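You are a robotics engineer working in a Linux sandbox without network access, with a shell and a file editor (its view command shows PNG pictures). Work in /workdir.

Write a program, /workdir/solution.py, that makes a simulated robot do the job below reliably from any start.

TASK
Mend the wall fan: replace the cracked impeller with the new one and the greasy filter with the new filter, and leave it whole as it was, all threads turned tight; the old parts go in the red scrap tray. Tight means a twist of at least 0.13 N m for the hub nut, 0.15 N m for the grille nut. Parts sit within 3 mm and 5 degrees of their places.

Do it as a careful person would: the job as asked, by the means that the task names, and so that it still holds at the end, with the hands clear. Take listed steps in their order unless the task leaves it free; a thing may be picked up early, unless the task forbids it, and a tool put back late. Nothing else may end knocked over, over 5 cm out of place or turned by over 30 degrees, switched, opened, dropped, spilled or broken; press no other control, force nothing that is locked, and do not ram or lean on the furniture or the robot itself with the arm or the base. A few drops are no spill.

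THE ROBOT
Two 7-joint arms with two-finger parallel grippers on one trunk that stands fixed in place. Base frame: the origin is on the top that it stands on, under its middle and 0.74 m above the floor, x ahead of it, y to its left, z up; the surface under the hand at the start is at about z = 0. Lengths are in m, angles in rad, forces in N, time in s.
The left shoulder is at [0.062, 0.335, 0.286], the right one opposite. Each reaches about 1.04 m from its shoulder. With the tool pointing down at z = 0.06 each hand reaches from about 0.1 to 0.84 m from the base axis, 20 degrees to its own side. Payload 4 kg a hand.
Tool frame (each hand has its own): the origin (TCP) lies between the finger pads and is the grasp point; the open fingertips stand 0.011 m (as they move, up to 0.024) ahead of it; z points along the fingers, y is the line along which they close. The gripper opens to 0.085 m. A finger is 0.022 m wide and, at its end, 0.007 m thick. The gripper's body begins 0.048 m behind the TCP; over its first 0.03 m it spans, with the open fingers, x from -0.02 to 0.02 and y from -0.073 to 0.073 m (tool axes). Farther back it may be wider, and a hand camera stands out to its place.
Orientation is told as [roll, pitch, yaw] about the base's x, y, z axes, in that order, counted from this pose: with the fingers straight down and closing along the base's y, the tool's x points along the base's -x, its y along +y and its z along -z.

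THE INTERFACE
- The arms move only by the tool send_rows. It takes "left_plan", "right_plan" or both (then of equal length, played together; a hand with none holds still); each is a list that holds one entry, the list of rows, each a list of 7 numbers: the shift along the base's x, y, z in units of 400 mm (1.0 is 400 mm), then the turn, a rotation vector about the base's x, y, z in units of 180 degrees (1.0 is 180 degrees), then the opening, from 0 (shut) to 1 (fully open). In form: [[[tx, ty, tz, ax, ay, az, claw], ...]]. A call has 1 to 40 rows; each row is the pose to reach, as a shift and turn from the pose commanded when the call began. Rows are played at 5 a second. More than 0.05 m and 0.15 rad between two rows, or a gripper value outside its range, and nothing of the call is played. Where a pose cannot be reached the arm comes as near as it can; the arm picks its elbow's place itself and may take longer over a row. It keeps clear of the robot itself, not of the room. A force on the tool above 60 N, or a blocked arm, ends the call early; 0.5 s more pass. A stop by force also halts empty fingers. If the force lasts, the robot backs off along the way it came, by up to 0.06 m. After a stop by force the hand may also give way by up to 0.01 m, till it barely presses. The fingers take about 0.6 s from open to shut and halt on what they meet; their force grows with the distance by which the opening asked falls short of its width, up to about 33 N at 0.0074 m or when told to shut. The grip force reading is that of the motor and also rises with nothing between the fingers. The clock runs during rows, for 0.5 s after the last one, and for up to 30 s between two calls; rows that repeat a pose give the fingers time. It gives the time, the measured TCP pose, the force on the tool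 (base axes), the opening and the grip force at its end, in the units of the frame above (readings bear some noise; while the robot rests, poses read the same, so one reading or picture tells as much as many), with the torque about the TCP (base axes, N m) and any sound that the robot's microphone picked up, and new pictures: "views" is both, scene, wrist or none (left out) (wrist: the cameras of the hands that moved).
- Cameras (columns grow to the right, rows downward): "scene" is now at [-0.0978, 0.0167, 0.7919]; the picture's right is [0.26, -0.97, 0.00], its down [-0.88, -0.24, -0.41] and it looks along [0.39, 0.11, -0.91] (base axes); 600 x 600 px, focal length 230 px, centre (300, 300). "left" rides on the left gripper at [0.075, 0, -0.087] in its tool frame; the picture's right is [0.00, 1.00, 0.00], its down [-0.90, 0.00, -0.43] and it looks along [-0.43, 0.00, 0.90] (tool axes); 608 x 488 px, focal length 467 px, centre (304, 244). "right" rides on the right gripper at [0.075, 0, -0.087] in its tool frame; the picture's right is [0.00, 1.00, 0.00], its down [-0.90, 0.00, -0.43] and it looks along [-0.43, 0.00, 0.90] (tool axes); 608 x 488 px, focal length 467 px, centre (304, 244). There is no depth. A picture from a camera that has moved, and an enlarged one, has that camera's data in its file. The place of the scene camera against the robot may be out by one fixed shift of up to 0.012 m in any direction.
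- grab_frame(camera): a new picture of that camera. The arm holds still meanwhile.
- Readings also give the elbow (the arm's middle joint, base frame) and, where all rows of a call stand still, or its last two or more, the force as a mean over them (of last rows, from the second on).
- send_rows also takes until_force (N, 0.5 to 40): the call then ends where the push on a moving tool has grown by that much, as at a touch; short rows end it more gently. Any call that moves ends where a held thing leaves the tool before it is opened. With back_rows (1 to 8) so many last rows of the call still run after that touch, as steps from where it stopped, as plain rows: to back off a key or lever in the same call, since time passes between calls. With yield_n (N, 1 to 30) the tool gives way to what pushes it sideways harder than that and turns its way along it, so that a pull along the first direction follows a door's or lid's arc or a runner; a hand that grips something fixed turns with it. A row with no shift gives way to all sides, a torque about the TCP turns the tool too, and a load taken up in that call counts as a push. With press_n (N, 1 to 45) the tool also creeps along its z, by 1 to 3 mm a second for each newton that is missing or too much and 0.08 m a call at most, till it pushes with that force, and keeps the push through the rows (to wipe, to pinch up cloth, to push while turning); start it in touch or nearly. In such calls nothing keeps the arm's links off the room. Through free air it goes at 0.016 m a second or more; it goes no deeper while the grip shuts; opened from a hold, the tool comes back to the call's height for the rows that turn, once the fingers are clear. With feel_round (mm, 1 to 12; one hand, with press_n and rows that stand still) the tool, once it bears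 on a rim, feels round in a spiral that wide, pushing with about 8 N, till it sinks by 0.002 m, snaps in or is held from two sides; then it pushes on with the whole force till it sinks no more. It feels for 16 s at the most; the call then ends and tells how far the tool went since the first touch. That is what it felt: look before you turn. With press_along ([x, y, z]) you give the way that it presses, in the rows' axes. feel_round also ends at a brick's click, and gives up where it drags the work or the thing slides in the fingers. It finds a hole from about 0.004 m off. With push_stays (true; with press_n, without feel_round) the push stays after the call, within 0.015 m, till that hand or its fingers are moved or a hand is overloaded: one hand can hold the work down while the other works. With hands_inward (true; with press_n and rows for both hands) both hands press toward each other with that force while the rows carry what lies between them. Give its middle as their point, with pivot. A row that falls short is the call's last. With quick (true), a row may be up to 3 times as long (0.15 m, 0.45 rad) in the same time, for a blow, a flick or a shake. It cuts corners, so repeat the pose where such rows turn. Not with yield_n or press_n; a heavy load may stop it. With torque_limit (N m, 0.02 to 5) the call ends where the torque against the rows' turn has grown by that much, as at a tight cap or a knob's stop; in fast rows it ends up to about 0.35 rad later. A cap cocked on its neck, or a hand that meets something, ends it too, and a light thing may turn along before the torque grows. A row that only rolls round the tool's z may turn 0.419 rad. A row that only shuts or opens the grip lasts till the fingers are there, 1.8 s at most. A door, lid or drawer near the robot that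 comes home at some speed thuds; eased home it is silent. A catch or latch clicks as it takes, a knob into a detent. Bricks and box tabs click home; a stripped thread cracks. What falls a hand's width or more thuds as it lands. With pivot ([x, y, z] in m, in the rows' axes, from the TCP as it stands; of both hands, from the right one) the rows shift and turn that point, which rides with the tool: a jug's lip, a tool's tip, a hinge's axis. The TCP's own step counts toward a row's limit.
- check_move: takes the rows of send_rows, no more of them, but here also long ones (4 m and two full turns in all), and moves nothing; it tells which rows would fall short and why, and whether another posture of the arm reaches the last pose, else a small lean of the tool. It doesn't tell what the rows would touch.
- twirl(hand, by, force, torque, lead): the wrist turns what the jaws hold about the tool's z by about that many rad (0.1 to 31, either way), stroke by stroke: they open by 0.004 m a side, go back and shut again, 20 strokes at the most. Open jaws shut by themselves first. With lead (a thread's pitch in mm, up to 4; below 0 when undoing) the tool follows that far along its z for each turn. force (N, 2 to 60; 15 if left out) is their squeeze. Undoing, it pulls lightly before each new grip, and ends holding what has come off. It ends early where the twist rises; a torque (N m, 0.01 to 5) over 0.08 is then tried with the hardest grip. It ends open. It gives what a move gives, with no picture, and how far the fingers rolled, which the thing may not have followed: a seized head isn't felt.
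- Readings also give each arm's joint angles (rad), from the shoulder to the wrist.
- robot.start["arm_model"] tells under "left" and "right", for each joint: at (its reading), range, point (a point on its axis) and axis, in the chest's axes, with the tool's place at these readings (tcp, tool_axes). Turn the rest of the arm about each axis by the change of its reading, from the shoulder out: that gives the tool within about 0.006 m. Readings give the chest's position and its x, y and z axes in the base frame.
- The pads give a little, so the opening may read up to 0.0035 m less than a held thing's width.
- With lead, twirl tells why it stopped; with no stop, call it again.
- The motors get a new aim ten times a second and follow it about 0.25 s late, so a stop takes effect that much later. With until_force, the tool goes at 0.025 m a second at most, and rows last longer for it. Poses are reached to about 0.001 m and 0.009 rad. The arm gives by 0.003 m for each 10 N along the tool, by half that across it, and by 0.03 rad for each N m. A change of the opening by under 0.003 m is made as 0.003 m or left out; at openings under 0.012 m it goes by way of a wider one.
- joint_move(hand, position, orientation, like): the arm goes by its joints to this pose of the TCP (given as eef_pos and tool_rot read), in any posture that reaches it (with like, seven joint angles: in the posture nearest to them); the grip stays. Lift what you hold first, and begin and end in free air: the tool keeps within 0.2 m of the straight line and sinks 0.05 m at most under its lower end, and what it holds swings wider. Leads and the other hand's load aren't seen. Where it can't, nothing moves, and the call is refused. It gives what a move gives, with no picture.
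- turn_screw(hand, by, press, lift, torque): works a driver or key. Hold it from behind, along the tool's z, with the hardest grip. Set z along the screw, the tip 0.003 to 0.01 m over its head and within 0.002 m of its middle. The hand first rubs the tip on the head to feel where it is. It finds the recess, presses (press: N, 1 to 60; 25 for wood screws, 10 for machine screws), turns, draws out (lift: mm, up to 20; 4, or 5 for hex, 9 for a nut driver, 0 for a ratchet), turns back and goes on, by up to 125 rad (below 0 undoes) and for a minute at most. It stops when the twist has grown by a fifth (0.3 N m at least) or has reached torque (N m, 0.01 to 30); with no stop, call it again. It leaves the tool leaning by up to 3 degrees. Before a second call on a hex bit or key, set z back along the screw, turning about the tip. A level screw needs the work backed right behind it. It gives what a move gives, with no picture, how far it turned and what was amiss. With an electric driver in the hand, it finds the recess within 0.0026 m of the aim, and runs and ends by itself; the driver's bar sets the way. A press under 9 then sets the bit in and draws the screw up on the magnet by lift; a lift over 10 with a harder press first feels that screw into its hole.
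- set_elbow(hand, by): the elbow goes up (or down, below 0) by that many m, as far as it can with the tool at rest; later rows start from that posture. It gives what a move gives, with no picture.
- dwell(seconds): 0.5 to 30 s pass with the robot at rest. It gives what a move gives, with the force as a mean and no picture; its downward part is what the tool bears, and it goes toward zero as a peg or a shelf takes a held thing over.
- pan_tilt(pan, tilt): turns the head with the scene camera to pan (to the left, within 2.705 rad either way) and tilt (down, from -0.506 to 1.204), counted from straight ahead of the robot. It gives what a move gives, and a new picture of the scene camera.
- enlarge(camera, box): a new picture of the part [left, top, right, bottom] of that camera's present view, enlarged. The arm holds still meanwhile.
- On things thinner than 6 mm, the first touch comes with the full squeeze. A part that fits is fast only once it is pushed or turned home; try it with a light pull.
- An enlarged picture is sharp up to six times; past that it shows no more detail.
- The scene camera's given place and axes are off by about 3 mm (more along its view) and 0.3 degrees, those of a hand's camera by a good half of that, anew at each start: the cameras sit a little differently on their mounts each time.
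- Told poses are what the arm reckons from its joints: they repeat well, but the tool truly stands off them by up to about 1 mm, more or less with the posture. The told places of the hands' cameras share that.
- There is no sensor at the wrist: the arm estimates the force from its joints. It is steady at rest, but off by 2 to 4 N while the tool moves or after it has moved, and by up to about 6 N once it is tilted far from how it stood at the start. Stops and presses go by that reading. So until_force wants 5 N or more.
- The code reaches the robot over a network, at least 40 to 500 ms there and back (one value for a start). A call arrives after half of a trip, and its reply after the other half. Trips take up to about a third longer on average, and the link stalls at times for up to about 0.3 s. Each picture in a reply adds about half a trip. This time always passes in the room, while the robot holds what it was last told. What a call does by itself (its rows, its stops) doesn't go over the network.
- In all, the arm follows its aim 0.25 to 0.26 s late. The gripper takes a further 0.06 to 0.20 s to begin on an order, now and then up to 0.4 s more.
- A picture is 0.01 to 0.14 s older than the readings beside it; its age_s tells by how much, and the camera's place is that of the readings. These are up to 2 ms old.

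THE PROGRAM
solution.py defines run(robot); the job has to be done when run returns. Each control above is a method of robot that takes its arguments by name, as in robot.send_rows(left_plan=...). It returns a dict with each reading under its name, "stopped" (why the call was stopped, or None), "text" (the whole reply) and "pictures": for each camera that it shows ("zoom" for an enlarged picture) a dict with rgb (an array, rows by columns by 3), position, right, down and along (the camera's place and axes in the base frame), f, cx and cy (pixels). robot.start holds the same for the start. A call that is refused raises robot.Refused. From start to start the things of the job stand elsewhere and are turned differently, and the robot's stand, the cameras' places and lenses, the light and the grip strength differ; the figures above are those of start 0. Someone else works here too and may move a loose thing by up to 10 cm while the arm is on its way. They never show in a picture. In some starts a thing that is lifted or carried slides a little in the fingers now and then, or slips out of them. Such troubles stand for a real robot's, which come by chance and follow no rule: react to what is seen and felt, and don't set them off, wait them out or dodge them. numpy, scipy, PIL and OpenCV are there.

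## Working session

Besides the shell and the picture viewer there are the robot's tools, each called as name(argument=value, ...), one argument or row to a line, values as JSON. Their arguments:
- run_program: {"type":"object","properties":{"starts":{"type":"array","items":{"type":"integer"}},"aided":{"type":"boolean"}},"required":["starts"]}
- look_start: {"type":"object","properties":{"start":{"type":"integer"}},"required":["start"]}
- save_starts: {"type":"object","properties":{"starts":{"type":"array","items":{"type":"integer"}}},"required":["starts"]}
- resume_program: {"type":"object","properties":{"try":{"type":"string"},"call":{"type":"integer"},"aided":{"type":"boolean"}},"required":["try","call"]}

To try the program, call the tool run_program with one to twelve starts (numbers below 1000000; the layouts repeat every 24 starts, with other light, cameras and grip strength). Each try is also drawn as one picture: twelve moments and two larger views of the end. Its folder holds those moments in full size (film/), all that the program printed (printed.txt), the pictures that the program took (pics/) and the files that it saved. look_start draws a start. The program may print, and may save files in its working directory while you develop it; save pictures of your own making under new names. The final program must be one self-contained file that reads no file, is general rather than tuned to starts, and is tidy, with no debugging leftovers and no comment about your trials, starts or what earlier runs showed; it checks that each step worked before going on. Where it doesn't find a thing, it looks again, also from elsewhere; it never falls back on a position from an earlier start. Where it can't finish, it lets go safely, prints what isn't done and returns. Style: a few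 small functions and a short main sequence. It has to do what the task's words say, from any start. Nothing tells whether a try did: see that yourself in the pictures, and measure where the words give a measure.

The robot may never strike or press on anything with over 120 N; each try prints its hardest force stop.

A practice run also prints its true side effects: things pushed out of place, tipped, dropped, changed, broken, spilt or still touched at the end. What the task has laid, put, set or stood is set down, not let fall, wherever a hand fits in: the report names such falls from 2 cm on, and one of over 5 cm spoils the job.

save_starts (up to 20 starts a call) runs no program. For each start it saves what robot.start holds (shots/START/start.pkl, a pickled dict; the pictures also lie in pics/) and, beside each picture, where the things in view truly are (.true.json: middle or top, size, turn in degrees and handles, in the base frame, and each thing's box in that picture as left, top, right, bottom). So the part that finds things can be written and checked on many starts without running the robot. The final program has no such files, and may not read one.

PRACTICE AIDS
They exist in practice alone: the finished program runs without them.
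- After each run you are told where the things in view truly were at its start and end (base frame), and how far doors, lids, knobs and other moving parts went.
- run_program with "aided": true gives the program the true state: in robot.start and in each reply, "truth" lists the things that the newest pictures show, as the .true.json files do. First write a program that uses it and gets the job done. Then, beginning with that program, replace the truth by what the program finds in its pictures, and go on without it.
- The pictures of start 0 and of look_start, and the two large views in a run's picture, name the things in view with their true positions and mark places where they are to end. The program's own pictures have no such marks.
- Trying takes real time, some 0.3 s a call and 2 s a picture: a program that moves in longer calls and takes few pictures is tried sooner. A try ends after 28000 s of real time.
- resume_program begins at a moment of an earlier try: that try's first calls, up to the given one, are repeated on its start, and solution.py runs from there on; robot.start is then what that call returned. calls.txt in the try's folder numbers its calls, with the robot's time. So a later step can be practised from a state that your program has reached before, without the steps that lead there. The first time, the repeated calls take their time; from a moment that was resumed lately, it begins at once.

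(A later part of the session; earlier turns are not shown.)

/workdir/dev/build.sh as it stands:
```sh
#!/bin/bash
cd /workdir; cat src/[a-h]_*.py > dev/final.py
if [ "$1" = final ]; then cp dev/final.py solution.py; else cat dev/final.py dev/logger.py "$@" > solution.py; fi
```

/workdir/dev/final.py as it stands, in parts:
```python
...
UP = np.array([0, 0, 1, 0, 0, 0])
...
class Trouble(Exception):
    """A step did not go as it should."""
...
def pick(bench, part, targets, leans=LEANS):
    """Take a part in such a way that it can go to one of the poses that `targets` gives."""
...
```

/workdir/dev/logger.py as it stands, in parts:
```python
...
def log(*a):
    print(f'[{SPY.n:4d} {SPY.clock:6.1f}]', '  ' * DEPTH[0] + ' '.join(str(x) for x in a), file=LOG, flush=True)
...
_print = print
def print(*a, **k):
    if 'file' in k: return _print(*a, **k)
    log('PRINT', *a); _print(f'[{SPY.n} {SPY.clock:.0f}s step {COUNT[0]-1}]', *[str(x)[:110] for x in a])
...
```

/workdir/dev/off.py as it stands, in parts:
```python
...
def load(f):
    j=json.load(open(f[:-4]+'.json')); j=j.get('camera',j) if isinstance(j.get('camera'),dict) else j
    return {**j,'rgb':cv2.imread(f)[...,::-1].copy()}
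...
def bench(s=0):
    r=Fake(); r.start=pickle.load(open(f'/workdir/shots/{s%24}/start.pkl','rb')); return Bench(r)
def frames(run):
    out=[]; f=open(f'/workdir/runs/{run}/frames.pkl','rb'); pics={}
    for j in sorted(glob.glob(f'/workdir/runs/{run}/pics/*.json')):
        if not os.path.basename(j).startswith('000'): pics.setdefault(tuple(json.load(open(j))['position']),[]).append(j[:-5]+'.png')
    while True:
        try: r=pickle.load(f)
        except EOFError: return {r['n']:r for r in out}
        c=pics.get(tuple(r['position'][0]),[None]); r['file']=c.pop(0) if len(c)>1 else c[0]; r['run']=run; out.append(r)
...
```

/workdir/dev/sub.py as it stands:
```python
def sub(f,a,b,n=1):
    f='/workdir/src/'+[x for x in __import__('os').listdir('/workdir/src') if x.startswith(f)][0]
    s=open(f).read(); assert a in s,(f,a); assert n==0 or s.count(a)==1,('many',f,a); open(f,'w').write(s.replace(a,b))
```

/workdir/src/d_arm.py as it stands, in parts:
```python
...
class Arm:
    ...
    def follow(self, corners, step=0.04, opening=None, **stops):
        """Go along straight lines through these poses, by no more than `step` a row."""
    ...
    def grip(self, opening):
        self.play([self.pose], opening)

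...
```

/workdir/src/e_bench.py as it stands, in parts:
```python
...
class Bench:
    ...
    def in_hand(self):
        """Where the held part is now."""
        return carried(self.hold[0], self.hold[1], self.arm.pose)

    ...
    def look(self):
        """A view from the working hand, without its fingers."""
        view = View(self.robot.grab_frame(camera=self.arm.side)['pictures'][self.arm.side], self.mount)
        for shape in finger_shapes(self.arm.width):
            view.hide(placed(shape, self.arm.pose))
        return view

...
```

```bash
cd /workdir && sed -n '/===== 3 /,/===== 4 /p' runs/029_start8/log.txt | sed 's/  */ /g; s/ f \[[^]]*\]//' | cut -c1-210 | sed -n '9,48p'
```

```text
[ 49 87.8] . send_ left_=1 (306.2 304.1 216.0 | 3.014 0.000 0.005) tz -0.03 w 0.0405 el [ 0.14 -0.02 0.05 2.21 -0. 0.96 0.04] 
[ 50 88.6] . send_ left_=1 (307.9 303.9 215.8 | 3.014 0.000 0.005) tz 0.07 w 0.0405 el [ 0.14 -0.02 0.05 2.2 -0. 0.96 0.04] 
[ 51 92.8] . send_ left_=18 until=7 (307.8 304.8 125.2 | 3.014 -0.002 -0.003) tz 0.02 w 0.0405 el [ 0.14 0.19 0.04 2.38 -0.01 0.57 0.04] 
[ 51 92.8] < lower goal (307.5 304.2 105.9 | -3.267 0.000 0.000) height -0.7 0.0s
[ 52 92.8] < spot grille nut z0.099 r0.005 [0.96] (307.2 304.5 99.1 | -1.652 0.000 0.000) ERR (-0.8 -0.5 0.1) yaw -0.0 tilt 0 0.0s
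[ 53 96.9] . send_ left_=17 (306.5 303.7 125.8 | 1.220 -0.001 -0.002) tz 0.04 w 0.0405 el [-0.18 0.2 -0.33 2.38 0.12 0.57 1.68] 
[ 54 116.7] . twirl by=-3.6 lead=-1.0 force=20 (307.7 305.3 126.2 | -1.471 -0.002 -0.003) tz -0.11 w 0.0408 el [ 0.41 0.19 0.37 2.39 -0.13 0.59 -1.61] fingers rolled: -3.595 | strokes: 3
[ 55 120.7] . send_ left_=17 (307.3 304.8 126.1 | 1.215 -0.001 -0.002) tz -0.04 w 0.0408 el [-0.83 0.44 -1.19 2.36 0.64 0.72 1.09] 
[ 56 133.0] . twirl by=-3.6 lead=-1.0 force=20 (307.7 304.9 126.6 | -1.463 0.002 -0.002) tz -0.12 w 0.0405 el [-0.08 0.19 -0.2 2.37 0.07 0.58 -1.86] fingers rolled: -3.595 | strokes: 2
[ 57 137.0] . send_ left_=17 (307.4 304.4 127.0 | 1.213 0.000 -0.002) tz 0.04 w 0.0405 el [-0.88 0.52 -1.32 2.35 0.75 0.79 0.96] 
[ 58 149.4] . twirl by=-3.6 lead=-1.0 force=20 (307.7 305.5 127.5 | -1.461 0.000 -0.004) tz 0.01 w 0.0408 el [-0.16 0.2 -0.29 2.37 0.1 0.59 -1.89] fingers rolled: -3.595 | strokes: 2
[ 59 153.4] . send_ left_=17 (307.4 304.1 126.8 | 1.217 0.005 0.002) tz -0.02 w 0.0381 el [-0.89 0.55 -1.34 2.35 0.76 0.82 0.94] 
[ 60 165.8] . twirl by=-3.6 lead=-1.0 force=20 (307.5 305.8 127.7 | -1.471 0.000 0.003) tz -0.01 w 0.0392 el [-0.17 0.2 -0.31 2.37 0.11 0.58 -1.89] fingers rolled: -3.595 | strokes: 2
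[ 61 169.8] . send_ left_=17 (307.1 304.1 127.9 | 1.218 0.000 0.000) tz 0.08 w 0.0392 el [-0.9 0.55 -1.36 2.35 0.77 0.83 0.91] 
[ 62 182.2] . twirl by=-3.6 lead=-1.0 force=20 (307.4 306.0 128.4 | -1.463 0.000 0.000) tz -0.04 w 0.0408 el [-0.19 0.2 -0.32 2.37 0.11 0.59 -1.9 ] fingers rolled: -3.595 | strokes: 2
[ 63 186.2] . send_ left_=17 (306.7 304.7 128.6 | 1.215 0.005 -0.002) tz 0.13 w 0.0408 el [-0.92 0.56 -1.38 2.35 0.78 0.83 0.91] 
[ 64 198.3] . twirl by=-3.6 lead=-1.0 force=20 (307.3 305.5 129.2 | -1.466 0.003 -0.002) tz 0.01 w 0.0408 el [-0.2 0.2 -0.34 2.37 0.12 0.6 -1.91] fingers rolled: -3.595 | strokes: 2
[ 65 202.3] . send_ left_=17 (307.0 304.7 129.1 | 1.219 -0.002 -0.003) tz -0.13 w 0.0408 el [-0.91 0.57 -1.39 2.35 0.79 0.84 0.89] 
[ 66 214.7] . twirl by=-3.6 lead=-1.0 force=20 (307.5 305.5 129.7 | -1.461 -0.003 -0.003) tz 0.03 w 0.0405 el [-0.22 0.2 -0.35 2.36 0.11 0.6 -1.9 ] fingers rolled: -3.595 | strokes: 2
[ 67 218.8] . send_ left_=17 (307.4 304.4 129.9 | 1.217 0.002 -0.005) tz 0.01 w 0.0405 el [-0.9 0.51 -1.32 2.35 0.73 0.79 0.98] 
[ 68 230.8] . twirl by=-3.6 lead=-1.0 force=20 (307.4 305.3 130.4 | -1.461 0.000 -0.004) tz -0.02 w 0.0408 el [-0.18 0.19 -0.3 2.36 0.1 0.6 -1.89] fingers rolled: -3.595 | strokes: 2
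[ 69 234.9] . send_ left_=17 (307.0 304.4 130.4 | 1.218 -0.003 0.002) tz -0.07 w 0.0408 el [-0.9 0.52 -1.34 2.35 0.74 0.82 0.95] 
[ 70 247.2] . twirl by=-3.6 lead=-1.0 force=20 (307.3 305.8 131.2 | -1.464 -0.002 -0.002) tz 0.03 w 0.0408 el [-0.19 0.19 -0.32 2.36 0.1 0.6 -1.89] fingers rolled: -3.595 | strokes: 2
[ 71 251.3] . send_ left_=17 (307.3 304.4 130.6 | 1.218 0.003 0.003) tz 0.0 w 0.0408 el [-0.9 0.55 -1.36 2.34 0.75 0.83 0.94] 
[ 72 263.6] . twirl by=-3.6 lead=-1.0 force=20 (307.4 305.9 131.2 | -1.464 0.000 0.002) tz -0.03 w 0.0408 el [-0.2 0.19 -0.34 2.37 0.11 0.6 -1.9 ] fingers rolled: -3.595 | strokes: 2
[ 73 267.6] . send_ left_=17 (307.3 305.0 130.9 | 1.220 0.003 0.000) tz 0.02 w 0.0408 el [-0.92 0.56 -1.38 2.34 0.77 0.84 0.92] 
[ 74 277.8] . twirl by=-3.6 lead=-1.0 force=20 (304.8 305.3 137.8 | -1.463 -0.002 0.011) tz -0.04 w 0.0267 el [-0.24 0.16 -0.37 2.37 0.1 0.62 -1.9 ] fingers rolled: -3.595 | strokes: 2 | stopped: it has come of
[ 74 277.8] > take_hold grille nut
[ 75 278.6] . send_ left_=1 (304.6 305.3 137.7 | -1.463 -0.002 0.011) tz -0.04 w 0.0267 el [-0.24 0.16 -0.37 2.37 0.1 0.62 -1.9 ] 
[ 76 278.6] < measure_hold grille nut [1.0, 1.0] (304.5 303.9 110.6 | -1.652 0.000 0.000) ERR (-0.5 -1.1 -0.4) yaw -0.0 tilt 0 off (1.3 -0.5 -7.1) 0.0s
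[ 76 278.6] > lift 
[ 77 280.3] . send_ left_=5 until=20 (304.8 305.1 161.3 | -1.463 -0.002 0.011) tz -0.13 w 0.0267 el [-0.26 0.1 -0.38 2.32 0.06 0.72 -1.84] 
[ 78 282.1] . joint (304.8 305.0 161.4 | -1.463 -0.002 0.011) tz -0.08 w 0.0267 el [ 0. 0.08 -0.1 2.33 0.01 0.72 -1.79] 
[ 78 282.1] > set_down 
[ 78 282.1] > travel (440.6 -105.6 22.1 | -3.687 -0.002 0.011)
[ 79 283.1] . send_ left_=1 (304.7 305.1 167.6 | -1.463 -0.002 0.011) tz -0.14 w 0.0267 el [ 0. 0.07 -0.1 2.32 0.01 0.75 -1.79] 
[ 80 289.5] . send_ left_=29 (441.5 -106.0 42.3 | 2.597 -0.002 0.007) tz -0.03 w 0.0267 el [ 0.7 0.93 -0.29 1.32 0.28 0.93 -0.5 ] 
[ 81 289.5] < measure_hold grille nut [1.0, 1.0] (440.5 -105.8 15.4 | -3.875 -0.001 -0.004) ERR (-0.5 0.1 -0.6) yaw 0.0 tilt 0 off (0.9 0.2 -6.9) 0.0s
[ 82 290.4] . send_ left_=1 (440.4 -104.1 41.8 | 2.597 0.002 0.017) tz -0.05 w 0.0267 el [ 0.69 0.93 -0.29 1.34 0.28 0.91 -0.49] 
[ 83 292.8] . send_ left_=10 until=7 (440.0 -105.1 26.6 | 2.597 -0.002 0.009) tz -0.02 w 0.0267 el [ 0.7 0.95 -0.28 1.33 0.28 0.89 -0.5 ] stopped in row 9 (left hand): the force on the tool changed by as much a
```

```bash
cd /workdir && python3 - <<'EOF'
import sys; sys.path.insert(0,'dev')
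from sub import sub
sub('h',"""            bench.home = fan.pose * (1, 1, 0, 1, 0, 0) if bench.home is None else bench.home
            pick(bench, fan, lambda: [place])
""","""            pick(bench, fan, lambda: [place])
            bench.home = fan.pose * (1, 1, 0, 1, 0, 0) if bench.home is None else bench.home
""")
sub('g',"0.005, until_force=20):","0.005, until_force=20 if bench.held is bench.fan else 10):")
EOF
cat > dev/jumps.py <<'EOF'
import pickle,sys,numpy as np,re
NAMES={'fan':'fan housing','grille':'fan grille','scrap tray':'red scrap tray'}
for run in sys.argv[1:]:
    f=open(f'/workdir/runs/{run}/frames.pkl','rb'); last={}; touched=set(); out=[]
    steps=[(int(l[1:5]),l.split('=====')[1].split()[0]) for l in open(f'/workdir/runs/{run}/log.txt') if '=====' in l]
    while True:
        try: r=pickle.load(f)
        except EOFError: break
        h=r['held'] and NAMES.get(r['held'][0],r['held'][0])
        if h: touched.add(h)
        if h=='fan housing': last={k:v for k,v in last.items() if v[1][2]<0.03 or k=='leaflet'}
        ts=[t for t in r['truth'] or [] if 'centre' in t]
        for t in ts:
            k=t['name']
            if k=='grille nut': continue
            c=np.array(t['centre'])
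            if k in last and k not in touched and np.linalg.norm(c-last[k][1])>0.008 and (c[2]<0.03 or k in('fan housing','leaflet')): out.append(f"{k} {last[k][0]}->{r['n']} step {[s for n,s in steps if n<r['n']][-1]} {1000*np.linalg.norm(c-last[k][1]):.0f}mm {t['yaw']-last[k][2]:.0f}deg")
            last[k]=(r['n'],c,t['yaw'])
            if k!=h: touched.discard(k)
    print(run,'; '.join(out))
EOF
python3 dev/jumps.py $(cd runs; ls -d 025* 026* 028*)
```

```text
025_start0 
025_start15 
025_start20 
025_start22 
025_start6 
025_start7 
026_start0 
026_start15 
026_start20 
026_start22 
026_start6 
026_start7 
028_start0 
028_start1 
028_start10 
028_start11 red scrap tray 139->144 step 6 14mm 1deg
028_start12 
028_start2 
028_start3 
028_start4 
028_start5 
028_start6 
028_start8 fan housing 60->89 step 3 35mm 7deg
028_start9 leaflet 163->169 step 5 55mm -15deg; leaflet 360->364 step 12 45mm 6deg
```

```bash
cd /workdir && python3 dev/jumps.py $(cd runs; ls -d 019* 02[0-4]*) 2>&1 | grep -v " $"; grep -h "left the tool" runs/02[3-8]*/log.txt | grep " \. " | sed -E 's/  */ /g; s/ el \[[^]]*\]//' | cut -c1-150; grep -c "" /dev/null; for r in 026_start15 026_start20 026_start22 026_start7 028_start6 028_start12; do grep -B6 "left the tool" runs/$r/log.txt | grep -E "^\[[^]]*\] +> (lift|travel|set_down)" | tail -1 | sed "s/^/$r /" | cut -c1-100; done
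```

```text
Traceback (most recent call last):
  File "/workdir/dev/jumps.py", line 4, in <module>
    f=open(f'/workdir/runs/{run}/frames.pkl','rb'); last={}; touched=set(); out=[]
FileNotFoundError: [Errno 2] No such file or directory: '/workdir/runs/019_start0/frames.pkl'
[ 156 379.4] . send_ left_=10 until=20 (210.5 49.0 138.5 | 2.119 -0.001 0.003) f [-1.0, -1.3, -0.7] tz -0.15 w 0.0 stopped in row 7 (left hand): the h
[ 242 673.1] . send_ left_=3 until=20 (-93.6 104.4 51.9 | -1.281 -0.002 0.002) f [-0.6, 0.7, 0.1] tz -0.06 w 0.0 stopped in row 3 (left hand): the hel
[ 347 850.3] . send_ left_=22 (333.6 -203.7 73.3 | 1.103 0.005 -0.002) f [-0.3, -1.0, -1.3] tz -0.05 w 0.0 stopped in row 4 (left hand): the held thin
[ 183 434.7] . send_ left_=13 until=20 (451.7 342.8 131.4 | -1.462 0.316 0.000) f [-0.7, 1.1, 0.0] tz -0.01 w 0.0 stopped in row 6 (left hand): the he
[ 384 901.3] . send_ left_=9 (324.8 529.8 94.9 | -2.372 -0.002 0.004) f [0.5, 0.0, -0.2] tz -0.24 w 0.0 stopped in row 1 (left hand): the held thing l
[ 335 1209.5] . send_ left_=23 (277.1 -68.4 133.9 | 2.562 0.000 0.000) f [0.0, -0.7, -3.8] tz 0.07 w 0.0 stopped in row 6 (left hand): the held thing 
[ 155 678.4] . send_ left_=13 until=20 (283.4 198.7 159.1 | -2.459 0.003 -0.005) f [-1.3, -0.1, 0.8] tz -0.24 w 0.0 stopped in row 12 (left hand): the
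[ 425 1817.2] . send_ left_=3 (269.5 206.5 138.8 | -2.856 0.000 -0.003) f [0.4, -1.2, 1.3] tz -0.08 w 0.0 stopped in row 3 (left hand): the held thing
[ 104 360.6] . send_ left_=14 (378.3 155.5 164.0 | 2.912 0.024 -0.016) f [0.9, 0.7, 1.2] tz 0.04 w 0.0605 stops so far: 2, the hardest at 60 N | stopp
0
026_start20 [ 345  848.1]   > travel  (208.6 49.8 151.7 | -4.205 0.002 -0.001)
026_start22 [ 182  432.9]   > lift 
026_start7 [ 382  899.5]   > travel  (301.0 214.2 165.4 | -2.546 -0.005 0.002)
028_start6 [ 424 1815.3]   > travel  (263.9 208.9 120.1 | -2.967 -0.004 -0.006)
028_start12 [ 334 1207.7]   > travel  (330.0 317.0 166.0 | -2.086 0.002 -0.006)
```

```bash
cd /workdir && cat > /tmp/slip.py <<'EOF'
TRIES=3
LAST=8
_lift = lift
DONE = set()
def lift(bench):
    part = bench.held
    if part.name in ('grille', 'greasy filter', 'cracked impeller') and part.name not in DONE:
        DONE.add(part.name)
        rng = np.random.default_rng(int(1e4 * abs(bench.fan.pose[0])) + len(DONE))
        foot = bench.in_hand()[2]; rise = (0.135 - foot) * rng.uniform(0.55, 1.0)
        side = rng.normal(0, 0.0015, 2) if foot + rise > 0.11 else np.zeros(2)
        bench.arm.follow([bench.arm.pose + UP * rise], 0.005); bench.arm.follow([bench.arm.pose + np.r_[side, 0, 0, 0, 0]])
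        bench.arm.grip(part.width + 0.01); bench.arm.grip(0)
        bench.look()
        t = [t for t in SPY.truth if t['name'] == NAMES.get(part.name, part.name) and 'centre' in t]
        _print('SLIP', part.name, round(rise, 3), np.round(side, 4), t and (np.round(np.array(t[0]['centre']) - np.r_[bench.fan.pose[:2], part.height / 2], 3), t[0]['tilt']))
        raise Trouble('forced slip')
    return _lift(bench)
EOF
dev/build.sh /tmp/slip.py
```

```text
(no output)
```

run_program(
  starts=[8,9,13,14,16,17],
  aided=true,
)

```text
start 8: the program ran to its end; ended at 974 s after 332 calls; force stops 0; side effects: none; picture: runs/030_start8/film.png
truly, at the start (base frame, m): fan housing middle [0.272, 0.275, 0.055], turned -65.0 degrees; new impeller middle [0.129, 0.068, 0.012], turned -99.0 degrees; new filter middle [0.114, -0.093, 0.011], turned 178.0 degrees; fan grille middle [0.272, 0.275, 0.097], turned -65.0 degrees; grille nut middle [0.24, 0.342, 0.107], turned -65.0 degrees; grille nut middle [0.304, 0.208, 0.107], turned -65.0 degrees; greasy filter middle [0.272, 0.275, 0.083], turned -65.0 degrees; red scrap tray top [0.26, 0.54, 0.004], turned -90.0 degrees; leaflet middle [0.512, 0.252, 0.133], turned -87.0 degrees; red scrap tray middle [0.26, 0.54, 0.013], turned -90.0 degrees
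truly, at the end (base frame, m): fan housing middle [0.297, 0.232, 0.055], turned -94.0 degrees; new impeller middle [0.129, 0.068, 0.012], turned -99.0 degrees; new filter middle [0.114, -0.093, 0.011], turned 178.0 degrees; fan grille middle [0.3, 0.015, 0.018], turned -90.0 degrees; hub nut middle [0.261, -0.145, 0.009], turned -122.0 degrees; grille nut middle [0.442, -0.106, 0.008], turned -95.0 degrees; grille nut middle [0.36, -0.145, 0.008], turned -93.0 degrees; cracked impeller middle [0.272, 0.477, 0.016], turned -9.0 degrees; greasy filter middle [0.261, 0.605, 0.015], turned 0.0 degrees; red scrap tray top [0.26, 0.54, 0.004], turned -90.0 degrees; red scrap tray middle [0.26, 0.54, 0.013], turned -90.0 degrees; leaflet middle [0.512, 0.252, 0.133], turned -87.0 degrees
SLIP grille 0.043 [ 0.0001 -0.0018] (array([-0.   ,  0.   ,  0.079]), 0)
[155 547s step 5] Trouble: forced slip
[166 559s step 5] Trouble: stopped in row 5 (left hand): the held thing left the tool; the commanded pose is now the measured on
SLIP greasy filter 0.059 [-0.0014  0.0023] (array([-0.001,  0.002,  0.076]), 3)
[208 623s step 6] Trouble: forced slip
SLIP cracked impeller 0.08 [0. 0.] (array([ 0.001, -0.   ,  0.028]), 0)
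[303 924s step 8] Trouble: forced slip
[332 974s step 16] The fan is mended.

start 9: the program ran to its end; ended at 1192 s after 398 calls; force stops 0; side effects: none; picture: runs/030_start9/film.png
truly, at the start (base frame, m): fan housing middle [0.268, 0.265, 0.055], turned -71.0 degrees; new impeller middle [0.231, 0.034, 0.012], turned -16.0 degrees; new filter middle [0.191, -0.143, 0.011], turned 36.0 degrees; fan grille middle [0.268, 0.265, 0.097], turned -71.0 degrees; grille nut middle [0.245, 0.335, 0.107], turned -71.0 degrees; grille nut middle [0.292, 0.195, 0.107], turned -71.0 degrees; greasy filter middle [0.268, 0.265, 0.083], turned -71.0 degrees; red scrap tray top [0.26, 0.54, 0.004], turned -90.0 degrees; leaflet middle [0.525, 0.209, 0.133], turned -81.0 degrees; red scrap tray middle [0.26, 0.54, 0.013], turned -90.0 degrees
truly, at the end (base frame, m): fan housing middle [0.283, 0.199, 0.055], turned -101.0 degrees; new impeller middle [0.231, 0.034, 0.012], turned -16.0 degrees; new filter middle [0.191, -0.143, 0.011], turned 36.0 degrees; fan grille middle [0.396, -0.127, 0.018], turned -90.0 degrees; hub nut middle [0.357, 0.014, 0.009], turned -149.0 degrees; grille nut middle [0.417, 0.534, 0.008], turned -34.0 degrees; grille nut middle [0.518, 0.554, 0.008], turned 8.0 degrees; cracked impeller middle [0.292, 0.19, 0.063], turned -120.0 degrees; greasy filter middle [0.26, 0.605, 0.015], turned 0.0 degrees; red scrap tray top [0.26, 0.54, 0.004], turned -90.0 degrees
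SLIP grille 0.041 [-0.0009 -0.0011] (array([-0.001, -0.002,  0.079]), 0)
[138 545s step 5] Trouble: forced slip
SLIP greasy filter 0.059 [-0.0018  0.0027] (array([-0.002, -0.   ,  0.076]), 3)
[179 619s step 6] Trouble: forced slip
SLIP cracked impeller 0.099 [ 0.0023 -0.0027] (array([ 0.009, -0.01 ,  0.051]), 52)
[279 943s step 8] Trouble: forced slip
[339 1071s step 8] Trouble: the cracked impeller is nowhere to be seen
[398 1192s step 8] Trouble: the cracked impeller is nowhere to be seen
[398 1192s step 9] Not done: scrap the cracked impeller; fit the new impeller; tighten the hub nut; fit the new filter; fit the g

start 13: the program ran to its end; ended at 943 s after 295 calls; force stops 0; side effects: none; picture: runs/030_start13/film.png
truly, at the start (base frame, m): fan housing middle [0.252, 0.4, 0.055], turned -132.0 degrees; new impeller middle [0.193, 0.078, 0.012], turned 143.0 degrees; new filter middle [0.107, -0.097, 0.011], turned -73.0 degrees; fan grille middle [0.252, 0.4, 0.097], turned -132.0 degrees; grille nut middle [0.301, 0.455, 0.107], turned -132.0 degrees; grille nut middle [0.202, 0.344, 0.107], turned -132.0 degrees; greasy filter middle [0.252, 0.4, 0.083], turned -132.0 degrees; red scrap tray top [0.566, 0.481, 0.004], turned -135.0 degrees; leaflet middle [0.554, 0.172, 0.133], turned -138.0 degrees; red scrap tray middle [0.566, 0.481, 0.013], turned -135.0 degrees
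truly, at the end (base frame, m): fan housing middle [0.298, 0.441, 0.055], turned -86.0 degrees; new impeller middle [0.193, 0.078, 0.012], turned 143.0 degrees; new filter middle [0.107, -0.097, 0.011], turned -73.0 degrees; fan grille middle [0.341, -0.105, 0.018], turned 135.0 degrees; hub nut middle [0.521, 0.695, 0.009], turned -33.0 degrees; grille nut middle [0.321, 0.236, 0.008], turned -104.0 degrees; grille nut middle [0.48, 0.615, 0.008], turned -39.0 degrees; cracked impeller middle [0.309, 0.455, 0.062], turned -85.0 degrees; greasy filter middle [0.522, 0.435, 0.015], turned -135.0 degrees; red scrap tray top [0.566, 0.481, 0.004], turned -135.0 degrees
SLIP grille 0.033 [0.0023 0.0022] (array([-0.   ,  0.   ,  0.079]), 0)
[131 510s step 5] Trouble: forced slip
SLIP greasy filter 0.059 [-0.0014  0.0023] (array([-0.003,  0.002,  0.08 ]), 0)
[174 584s step 6] Trouble: forced slip
SLIP cracked impeller 0.098 [0.0006 0.0028] (array([0.011, 0.014, 0.05 ]), 43)
[255 864s step 8] Trouble: forced slip
[293 939s step 8] Trouble: the cracked impeller is nowhere to be seen
[295 942s step 8] Trouble: there is no clear way for the hand
[295 942s step 9] Not done: scrap the cracked impeller; fit the new impeller; tighten the hub nut; fit the new filter; fit the g

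start 14: the program ran to its end; ended at 880 s after 273 calls; force stops 0; side effects: none; picture: runs/030_start14/film.png
truly, at the start (base frame, m): fan housing middle [0.248, 0.414, 0.055], turned -117.0 degrees; new impeller middle [0.126, 0.162, 0.012], turned -26.0 degrees; new filter middle [0.155, -0.034, 0.011], turned 129.0 degrees; fan grille middle [0.248, 0.414, 0.097], turned -117.0 degrees; grille nut middle [0.281, 0.48, 0.107], turned -117.0 degrees; grille nut middle [0.214, 0.348, 0.107], turned -117.0 degrees; greasy filter middle [0.248, 0.414, 0.083], turned -117.0 degrees; red scrap tray top [0.566, 0.481, 0.004], turned -135.0 degrees; leaflet middle [0.549, 0.167, 0.133], turned -131.0 degrees; red scrap tray middle [0.566, 0.481, 0.013], turned -135.0 degrees
truly, at the end (base frame, m): fan housing middle [0.299, 0.44, 0.055], turned -87.0 degrees; new impeller middle [0.126, 0.162, 0.012], turned -26.0 degrees; new filter middle [0.155, -0.034, 0.011], turned 129.0 degrees; fan grille middle [0.443, 0.656, 0.018], turned -135.0 degrees; hub nut middle [0.382, 0.255, 0.009], turned -104.0 degrees; grille nut middle [0.264, 0.155, 0.008], turned -126.0 degrees; grille nut middle [0.324, 0.235, 0.008], turned -93.0 degrees; cracked impeller middle [0.612, 0.525, 0.016], turned -91.0 degrees; greasy filter middle [0.521, 0.434, 0.015], turned -135.0 degrees; red scrap tray top [0.566, 0.481, 0.004], turned -135.0 degrees; red scrap tray middle [0.566, 0.481, 0.013], turned -135.0 degrees; leaflet middle [0.549, 0.167, 0.133], turned -131.0 degrees
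SLIP grille 0.053 [0.001  0.0005] (array([0.001, 0.001, 0.079]), 0)
[135 514s step 5] Trouble: forced slip
SLIP greasy filter 0.059 [0.001  0.0005] (array([0.   , 0.001, 0.073]), 0)
[169 565s step 6] Trouble: forced slip
SLIP cracked impeller 0.079 [0. 0.] (array([ 0.002, -0.001,  0.028]), 0)
[250 844s step 8] Trouble: forced slip
[273 880s step 16] The fan is mended.

start 16: the program ran to its end; ended at 955 s after 301 calls; force stops 0; side effects: none; picture: runs/030_start16/film.png
truly, at the start (base frame, m): fan housing middle [0.17, 0.152, 0.055], turned -120.0 degrees; new impeller middle [0.297, -0.072, 0.012], turned 4.0 degrees; new filter middle [0.23, -0.244, 0.011], turned 167.0 degrees; fan grille middle [0.17, 0.152, 0.097], turned -120.0 degrees; grille nut middle [0.207, 0.216, 0.107], turned -120.0 degrees; grille nut middle [0.132, 0.088, 0.107], turned -120.0 degrees; greasy filter middle [0.17, 0.152, 0.083], turned -120.0 degrees; red scrap tray top [0.26, 0.44, 0.004], turned -90.0 degrees; leaflet middle [0.484, 0.243, 0.133], turned -86.0 degrees; red scrap tray middle [0.26, 0.44, 0.013], turned -90.0 degrees
truly, at the end (base frame, m): fan housing middle [0.222, 0.127, 0.055], turned -119.0 degrees; new impeller middle [0.297, -0.072, 0.012], turned 4.0 degrees; new filter middle [0.23, -0.244, 0.011], turned 167.0 degrees; fan grille middle [0.48, -0.105, 0.018], turned 180.0 degrees; hub nut middle [0.119, -0.045, 0.009], turned -88.0 degrees; grille nut middle [0.1, -0.144, 0.008], turned -72.0 degrees; grille nut middle [0.159, -0.085, 0.008], turned -90.0 degrees; cracked impeller middle [0.261, 0.375, 0.016], turned -54.0 degrees; greasy filter middle [0.26, 0.504, 0.015], turned 0.0 degrees; red scrap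 tray top [0.26, 0.44, 0.004], turned -90.0 degrees; red scrap tray middle [0.26, 0.44, 0.013], turned -90.0 degrees; leaflet middle [0.484, 0.243, 0.133], turned -86.0 degrees
SLIP grille 0.041 [0.0015 0.0007] (array([0.   , 0.001, 0.079]), 0)
[135 519s step 5] Trouble: forced slip
SLIP greasy filter 0.058 [-0.0015 -0.0017] (array([-0.002, -0.001,  0.076]), 3)
[173 589s step 6] Trouble: forced slip
SLIP cracked impeller 0.095 [ 0.0006 -0.0004] (array([-0.   , -0.001,  0.028]), 0)
[269 902s step 8] Trouble: forced slip
[301 954s step 16] The fan is mended.

start 17: the program ran to its end; ended at 947 s after 305 calls; force stops 0; side effects: none; picture: runs/030_start17/film.png
truly, at the start (base frame, m): fan housing middle [0.164, 0.068, 0.055], turned -90.0 degrees; new impeller middle [0.315, -0.123, 0.012], turned 103.0 degrees; new filter middle [0.274, -0.283, 0.011], turned 6.0 degrees; fan grille middle [0.164, 0.068, 0.097], turned -90.0 degrees; grille nut middle [0.164, 0.142, 0.107], turned -90.0 degrees; grille nut middle [0.163, -0.006, 0.107], turned -90.0 degrees; greasy filter middle [0.164, 0.068, 0.083], turned -90.0 degrees; red scrap tray top [0.26, 0.34, 0.004], turned -90.0 degrees; leaflet middle [0.505, 0.05, 0.133], turned -89.0 degrees; red scrap tray middle [0.26, 0.34, 0.013], turned -90.0 degrees
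truly, at the end (base frame, m): fan housing middle [0.191, 0.053, 0.055], turned -90.0 degrees; new impeller middle [0.315, -0.123, 0.012], turned 103.0 degrees; new filter middle [0.274, -0.283, 0.011], turned 6.0 degrees; fan grille middle [0.496, 0.553, 0.018], turned 0.0 degrees; hub nut middle [0.156, -0.168, 0.009], turned -63.0 degrees; grille nut middle [0.416, 0.394, 0.008], turned -5.0 degrees; grille nut middle [0.516, 0.393, 0.008], turned 9.0 degrees; cracked impeller middle [0.271, 0.277, 0.016], turned -41.0 degrees; greasy filter middle [0.261, 0.405, 0.015], turned 0.0 degrees; red scrap tray top [0.26, 0.34, 0.004], turned -90.0 degrees; red scrap tray middle [0.26, 0.34, 0.013], turned -90.0 degrees; leaflet middle [0.505, 0.05, 0.133], turned -89.0 degrees
SLIP grille 0.032 [ 0.0001 -0.0029] (array([-0.001, -0.001,  0.079]), 0)
[147 547s step 5] Trouble: forced slip
SLIP greasy filter 0.059 [-0.0017  0.0009] (array([-0.002, -0.   ,  0.073]), 0)
[186 610s step 6] Trouble: forced slip
[246 857s step 7] Trouble: stopped in row 15 (left hand): the held thing left the tool; the commanded pose is now the measured o
[280 906s step 8] Trouble: stopped in row 8 (left hand): the held thing left the tool; the commanded pose is now the measured on
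[305 947s step 16] The fan is mended.
```

```bash
cd /workdir; ls; ls src dev; wc -l src/*; cat src/a_head.py src/b_parts.py
```

```text
dev
pics
runs
shots
solution.py
src
start0
dev:
build.sh
camcheck.py
e1.py
e10.py
e11.py
e12.py
e13.py
e14.py
e2.py
e3.py
e4.py
e5.py
e6.py
e7.py
e8.py
e9.py
ev.py
final.py
jumps.py
lib0.py
lib1.py
logger.py
mock.py
mont.py
moved.py
off.py
plan_view.py
reach.py
rect.py
resume.py
show.sh
sub.py
t2.py
t3.py
t4.py
t_rank.py
t_scene.py
t_survey.py
topdown.py

src:
a_head.py
b_parts.py
c_see.py
d_arm.py
e_bench.py
f_plan.py
g_handle.py
h_steps.py
   59 src/a_head.py
  123 src/b_parts.py
  160 src/c_see.py
  137 src/d_arm.py
  145 src/e_bench.py
  108 src/f_plan.py
  184 src/g_handle.py
  262 src/h_steps.py
 1178 total
"""Mend the wall fan: take it apart, scrap the old filter and impeller, fit the new ones, close it again.

The left arm does the work while the right one is held up out of its way. Every part is found by fitting its
outline to the pictures, and every step is checked and, if need be, done again. Lengths are in m, angles in rad.
A pose is [x, y, z, yaw, pitch, roll]: of a thing's foot, or of the point where a hand's pads pinch.
"""
from contextlib import suppress
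from dataclasses import dataclass
from itertools import product

import cv2
import numpy as np
from scipy import ndimage, optimize
from scipy.spatial.transform import Rotation

PI = np.pi
UP = np.array([0, 0, 1, 0, 0, 0])
YAW = np.array([0, 0, 0, 1, 0, 0])


class Trouble(Exception):
    """A step did not go as it should."""


def wrap(angle, period=2 * PI):
    return (angle + period / 2) % period - period / 2


def turned(xy, angle):
    """The points xy turned by the angle about the vertical."""
    x, y = np.moveaxis(np.asarray(xy, float), -1, 0)
    return np.stack([x * np.cos(angle) - y * np.sin(angle), x * np.sin(angle) + y * np.cos(angle)], -1)


def attitude(pose):
    return Rotation.from_euler('ZYX', pose[..., 3:6])


def placed(points, pose):
    """Points that ride with a pose (or with each of many poses), in the base frame."""
    return np.asarray(points, float) @ attitude(pose).as_matrix().swapaxes(-1, -2) + pose[..., None, :3]


def carried(pose, before, after):
    """Where a pose ends up if it is fixed to another that goes from `before` to `after`."""
    turn = attitude(after) * attitude(before).inv()
    angles = (turn * attitude(pose)).as_euler('ZYX')
    yaw = pose[3] + after[3] - before[3]
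    return np.r_[after[:3] + turn.apply(pose[:3] - before[:3]), yaw + wrap(angles[0] - yaw), angles[1:]]


def level(xy, z=0.0, yaw=0.0):
    return np.array([xy[0], xy[1], z, yaw, 0, 0])


def apart(a, b):
    """The distance between two places as seen from above."""
    return np.linalg.norm(a[..., :2] - b[..., :2], axis=-1)


# ---------------------------------------------------------------- the things and what they look like

# Weights of red, green and blue under which a thing stands out from what lies beside it.
LIGHT, PALE, BLUE, RED, OLIVE, WOOD = np.array(
    [[.33, .33, .33], [-.6, 0, 1], [-.4, 0, .4], [.6, -.8, 0], [-1.1, 2, -.9], [-.3, 1, -.7]])
STUDS = 0.074


def edges(corners, colour, top, bottom=None, step=0.005):
    """Samples [x, y, top, bottom, outward normal, colour] along a line that has that colour on its left.

    Where its side faces the camera, an edge is seen at the height `bottom`, else at `top`.
    """
    corners, rows = np.c_[corners, np.broadcast_to(top, len(corners))], []
    for a, b in zip(corners, corners[1:]):
        count = int(np.ceil(apart(a, b) / step))
        for x, y, z in a + (b - a) * (np.arange(count)[:, None] + 0.5) / count:
            rows.append([x, y, z, z if bottom is None else bottom, *turned((b - a)[:2] / apart(a, b), -PI / 2), *colour])
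    return np.array(rows)


def box(half_x, half_y, y=0.0):
    return np.array([(1, -1), (1, 1), (-1, 1), (-1, -1), (1, -1)]) * (half_x, half_y) + (0, y)


def ring(radius):
    return turned([radius * 1.005, 0], np.linspace(0, 2 * PI, 33))


def grille_outline(top):
    slots = [(side * (a + b) / 2, (b - a) / 2) for a, b in ((.0195, .0255), (.0325, .0395), (.0465, .0535), (.0605, .066))
             for side in (-1, 1)]
    sides = [edges(box(0.064, half, y), -LIGHT, top, step=0.008) for y, half in slots]
    ends = [edges([(x, y - x / 40), (x, y + x / 40)], -LIGHT, top, step=0.001) for y, _ in slots for x in (-0.064, 0.064)]
    return np.vstack([edges(box(0.085, 0.085), PALE, top, 0), *sides, *ends])


def filter_outline(colour):
    pads = np.vstack([edges(box(0.055, 0.026, y), colour, 0.006) for y in (-0.029, 0.029)])
    return pads[np.linalg.norm(pads[:, :2], axis=1) > 0.028]


def impeller_outline(colour, with_bore):
    blade = np.array([(.0226, -.0084, .0055), (.0458, -.0155, .0028), (.0508, -.0126, .0037), (.0529, -.0008, .0079),
                      (.0511, .0098, .0115), (.0464, .0127, .0119), (.0231, .0077, .0100)])
    blades = [edges(turned(blade[:, :2], k * 2 * PI / 7), colour, blade[:, 2]) for k in range(7)]
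    return np.vstack(blades + [edges(ring(0.0043)[::2], -LIGHT, 0.0245)] * with_bore)


CLOSED_FAN = grille_outline(0.099)
OPEN_FAN = np.vstack([edges(box(0.085, 0.085), PALE, 0.079, 0), edges(box(0.064, 0.064), -LIGHT, 0.079)])


@dataclass(eq=False)
class Thing:
    """Something on the table. Its footprint is a box with these half sizes, widened all round by the radius."""
    name: str
    half: tuple
    radius: float
    height: float
    outline: np.ndarray = None
    period: float = PI          # turned by this it looks the same; 0 if it is round
    pinch: float = 0.0          # how far over its foot the pads hold it
    width: float = 0.0          # how wide it is there
    seat: tuple = None          # its place in the fan: how far along the line of the studs, and how high
    pitch: float = 0.0          # of its thread
    travel: float = 0.0         # how far it goes down its thread
    ramp: float = 1e-6          # how far behind its front it reaches its height
    fitted: bool = False
    pose: np.ndarray = None

    def own(self, xy):
        return turned(xy[..., :2] - self.pose[:2], -self.pose[3])

    def distance(self, xy):
        return np.linalg.norm(np.maximum(abs(self.own(xy)) - self.half, 0), axis=-1) - self.radius

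    def holds(self, xy, margin=0.0):
        return (abs(self.own(xy)) <= np.array(self.half) - margin).all(-1)

    def top_at(self, xy, margin):
        share = np.clip((self.own(xy)[..., 0] + self.half[0] + self.radius + margin) / self.ramp, 0, 1)
        return np.where(self.distance(xy) < margin, self.pose[2] + self.height * share, -np.inf)

    def footprint(self, z=0.0, margin=0.0):
        """Own points all over its footprint."""
        if self.radius:
            xy = np.vstack([ring(self.radius + margin)[::3], (0, 0)])
        else:
            xy = np.stack(np.meshgrid(*[np.linspace(-h - margin, h + margin, 5) for h in self.half]), -1).reshape(-1, 2)
        return np.c_[xy, np.full(len(xy), z)]

    def hull(self, pose, margin):
        """Points that enclose it when it is at this pose."""
        front = self.footprint(0, margin)
        back = front[front[:, 0] + self.half[0] + self.radius + 2 * margin > self.ramp] + (0, 0, self.height)
        return placed(np.vstack([front, back]), pose)


def make_filter(name, colour, fitted):
    return Thing(name, (0.062, 0.062), 0, 0.021, filter_outline(colour), PI, 0.012, 0.012, (0, 0.072), fitted=fitted)


def make_impeller(name, colour, fitted):
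    return Thing(name, (0, 0), 0.053, 0.024, impeller_outline(colour, not fitted), 2 * PI / 7, 0.018, 0.040, (0, 0.028), fitted=fitted)


def make_grille_nut(x):
    outline = edges(ring(0.0133), -0.7 * LIGHT, 0.016, 0.006)
    return Thing('grille nut', (0, 0), 0.0135, 0.016, outline, 0, 0.0065, 0.027, (x, 0.099), 0.001, 0.0061, fitted=True)


def make_hub_nut():
    outline = edges(ring(0.0128), RED, 0.0145, 0)
    return Thing('hub nut', (0, 0), 0.013, 0.018, outline, 0, 0.0065, 0.026, (0, 0.052), 0.00125, 0.0068, fitted=True)


def make_leaflet():
    corners = [(0.051, 0.21), (-0.0965, 0.21), (-0.0965, -0.21), (0.051, -0.21), (0.051, 0.21)]
    outline = edges(corners, PALE, [0.265, 0, 0, 0.265, 0.265], step=0.008)
    return Thing('leaflet', (0.0965, 0.21), 0, 0.265, outline, 2 * PI, ramp=0.147)
```

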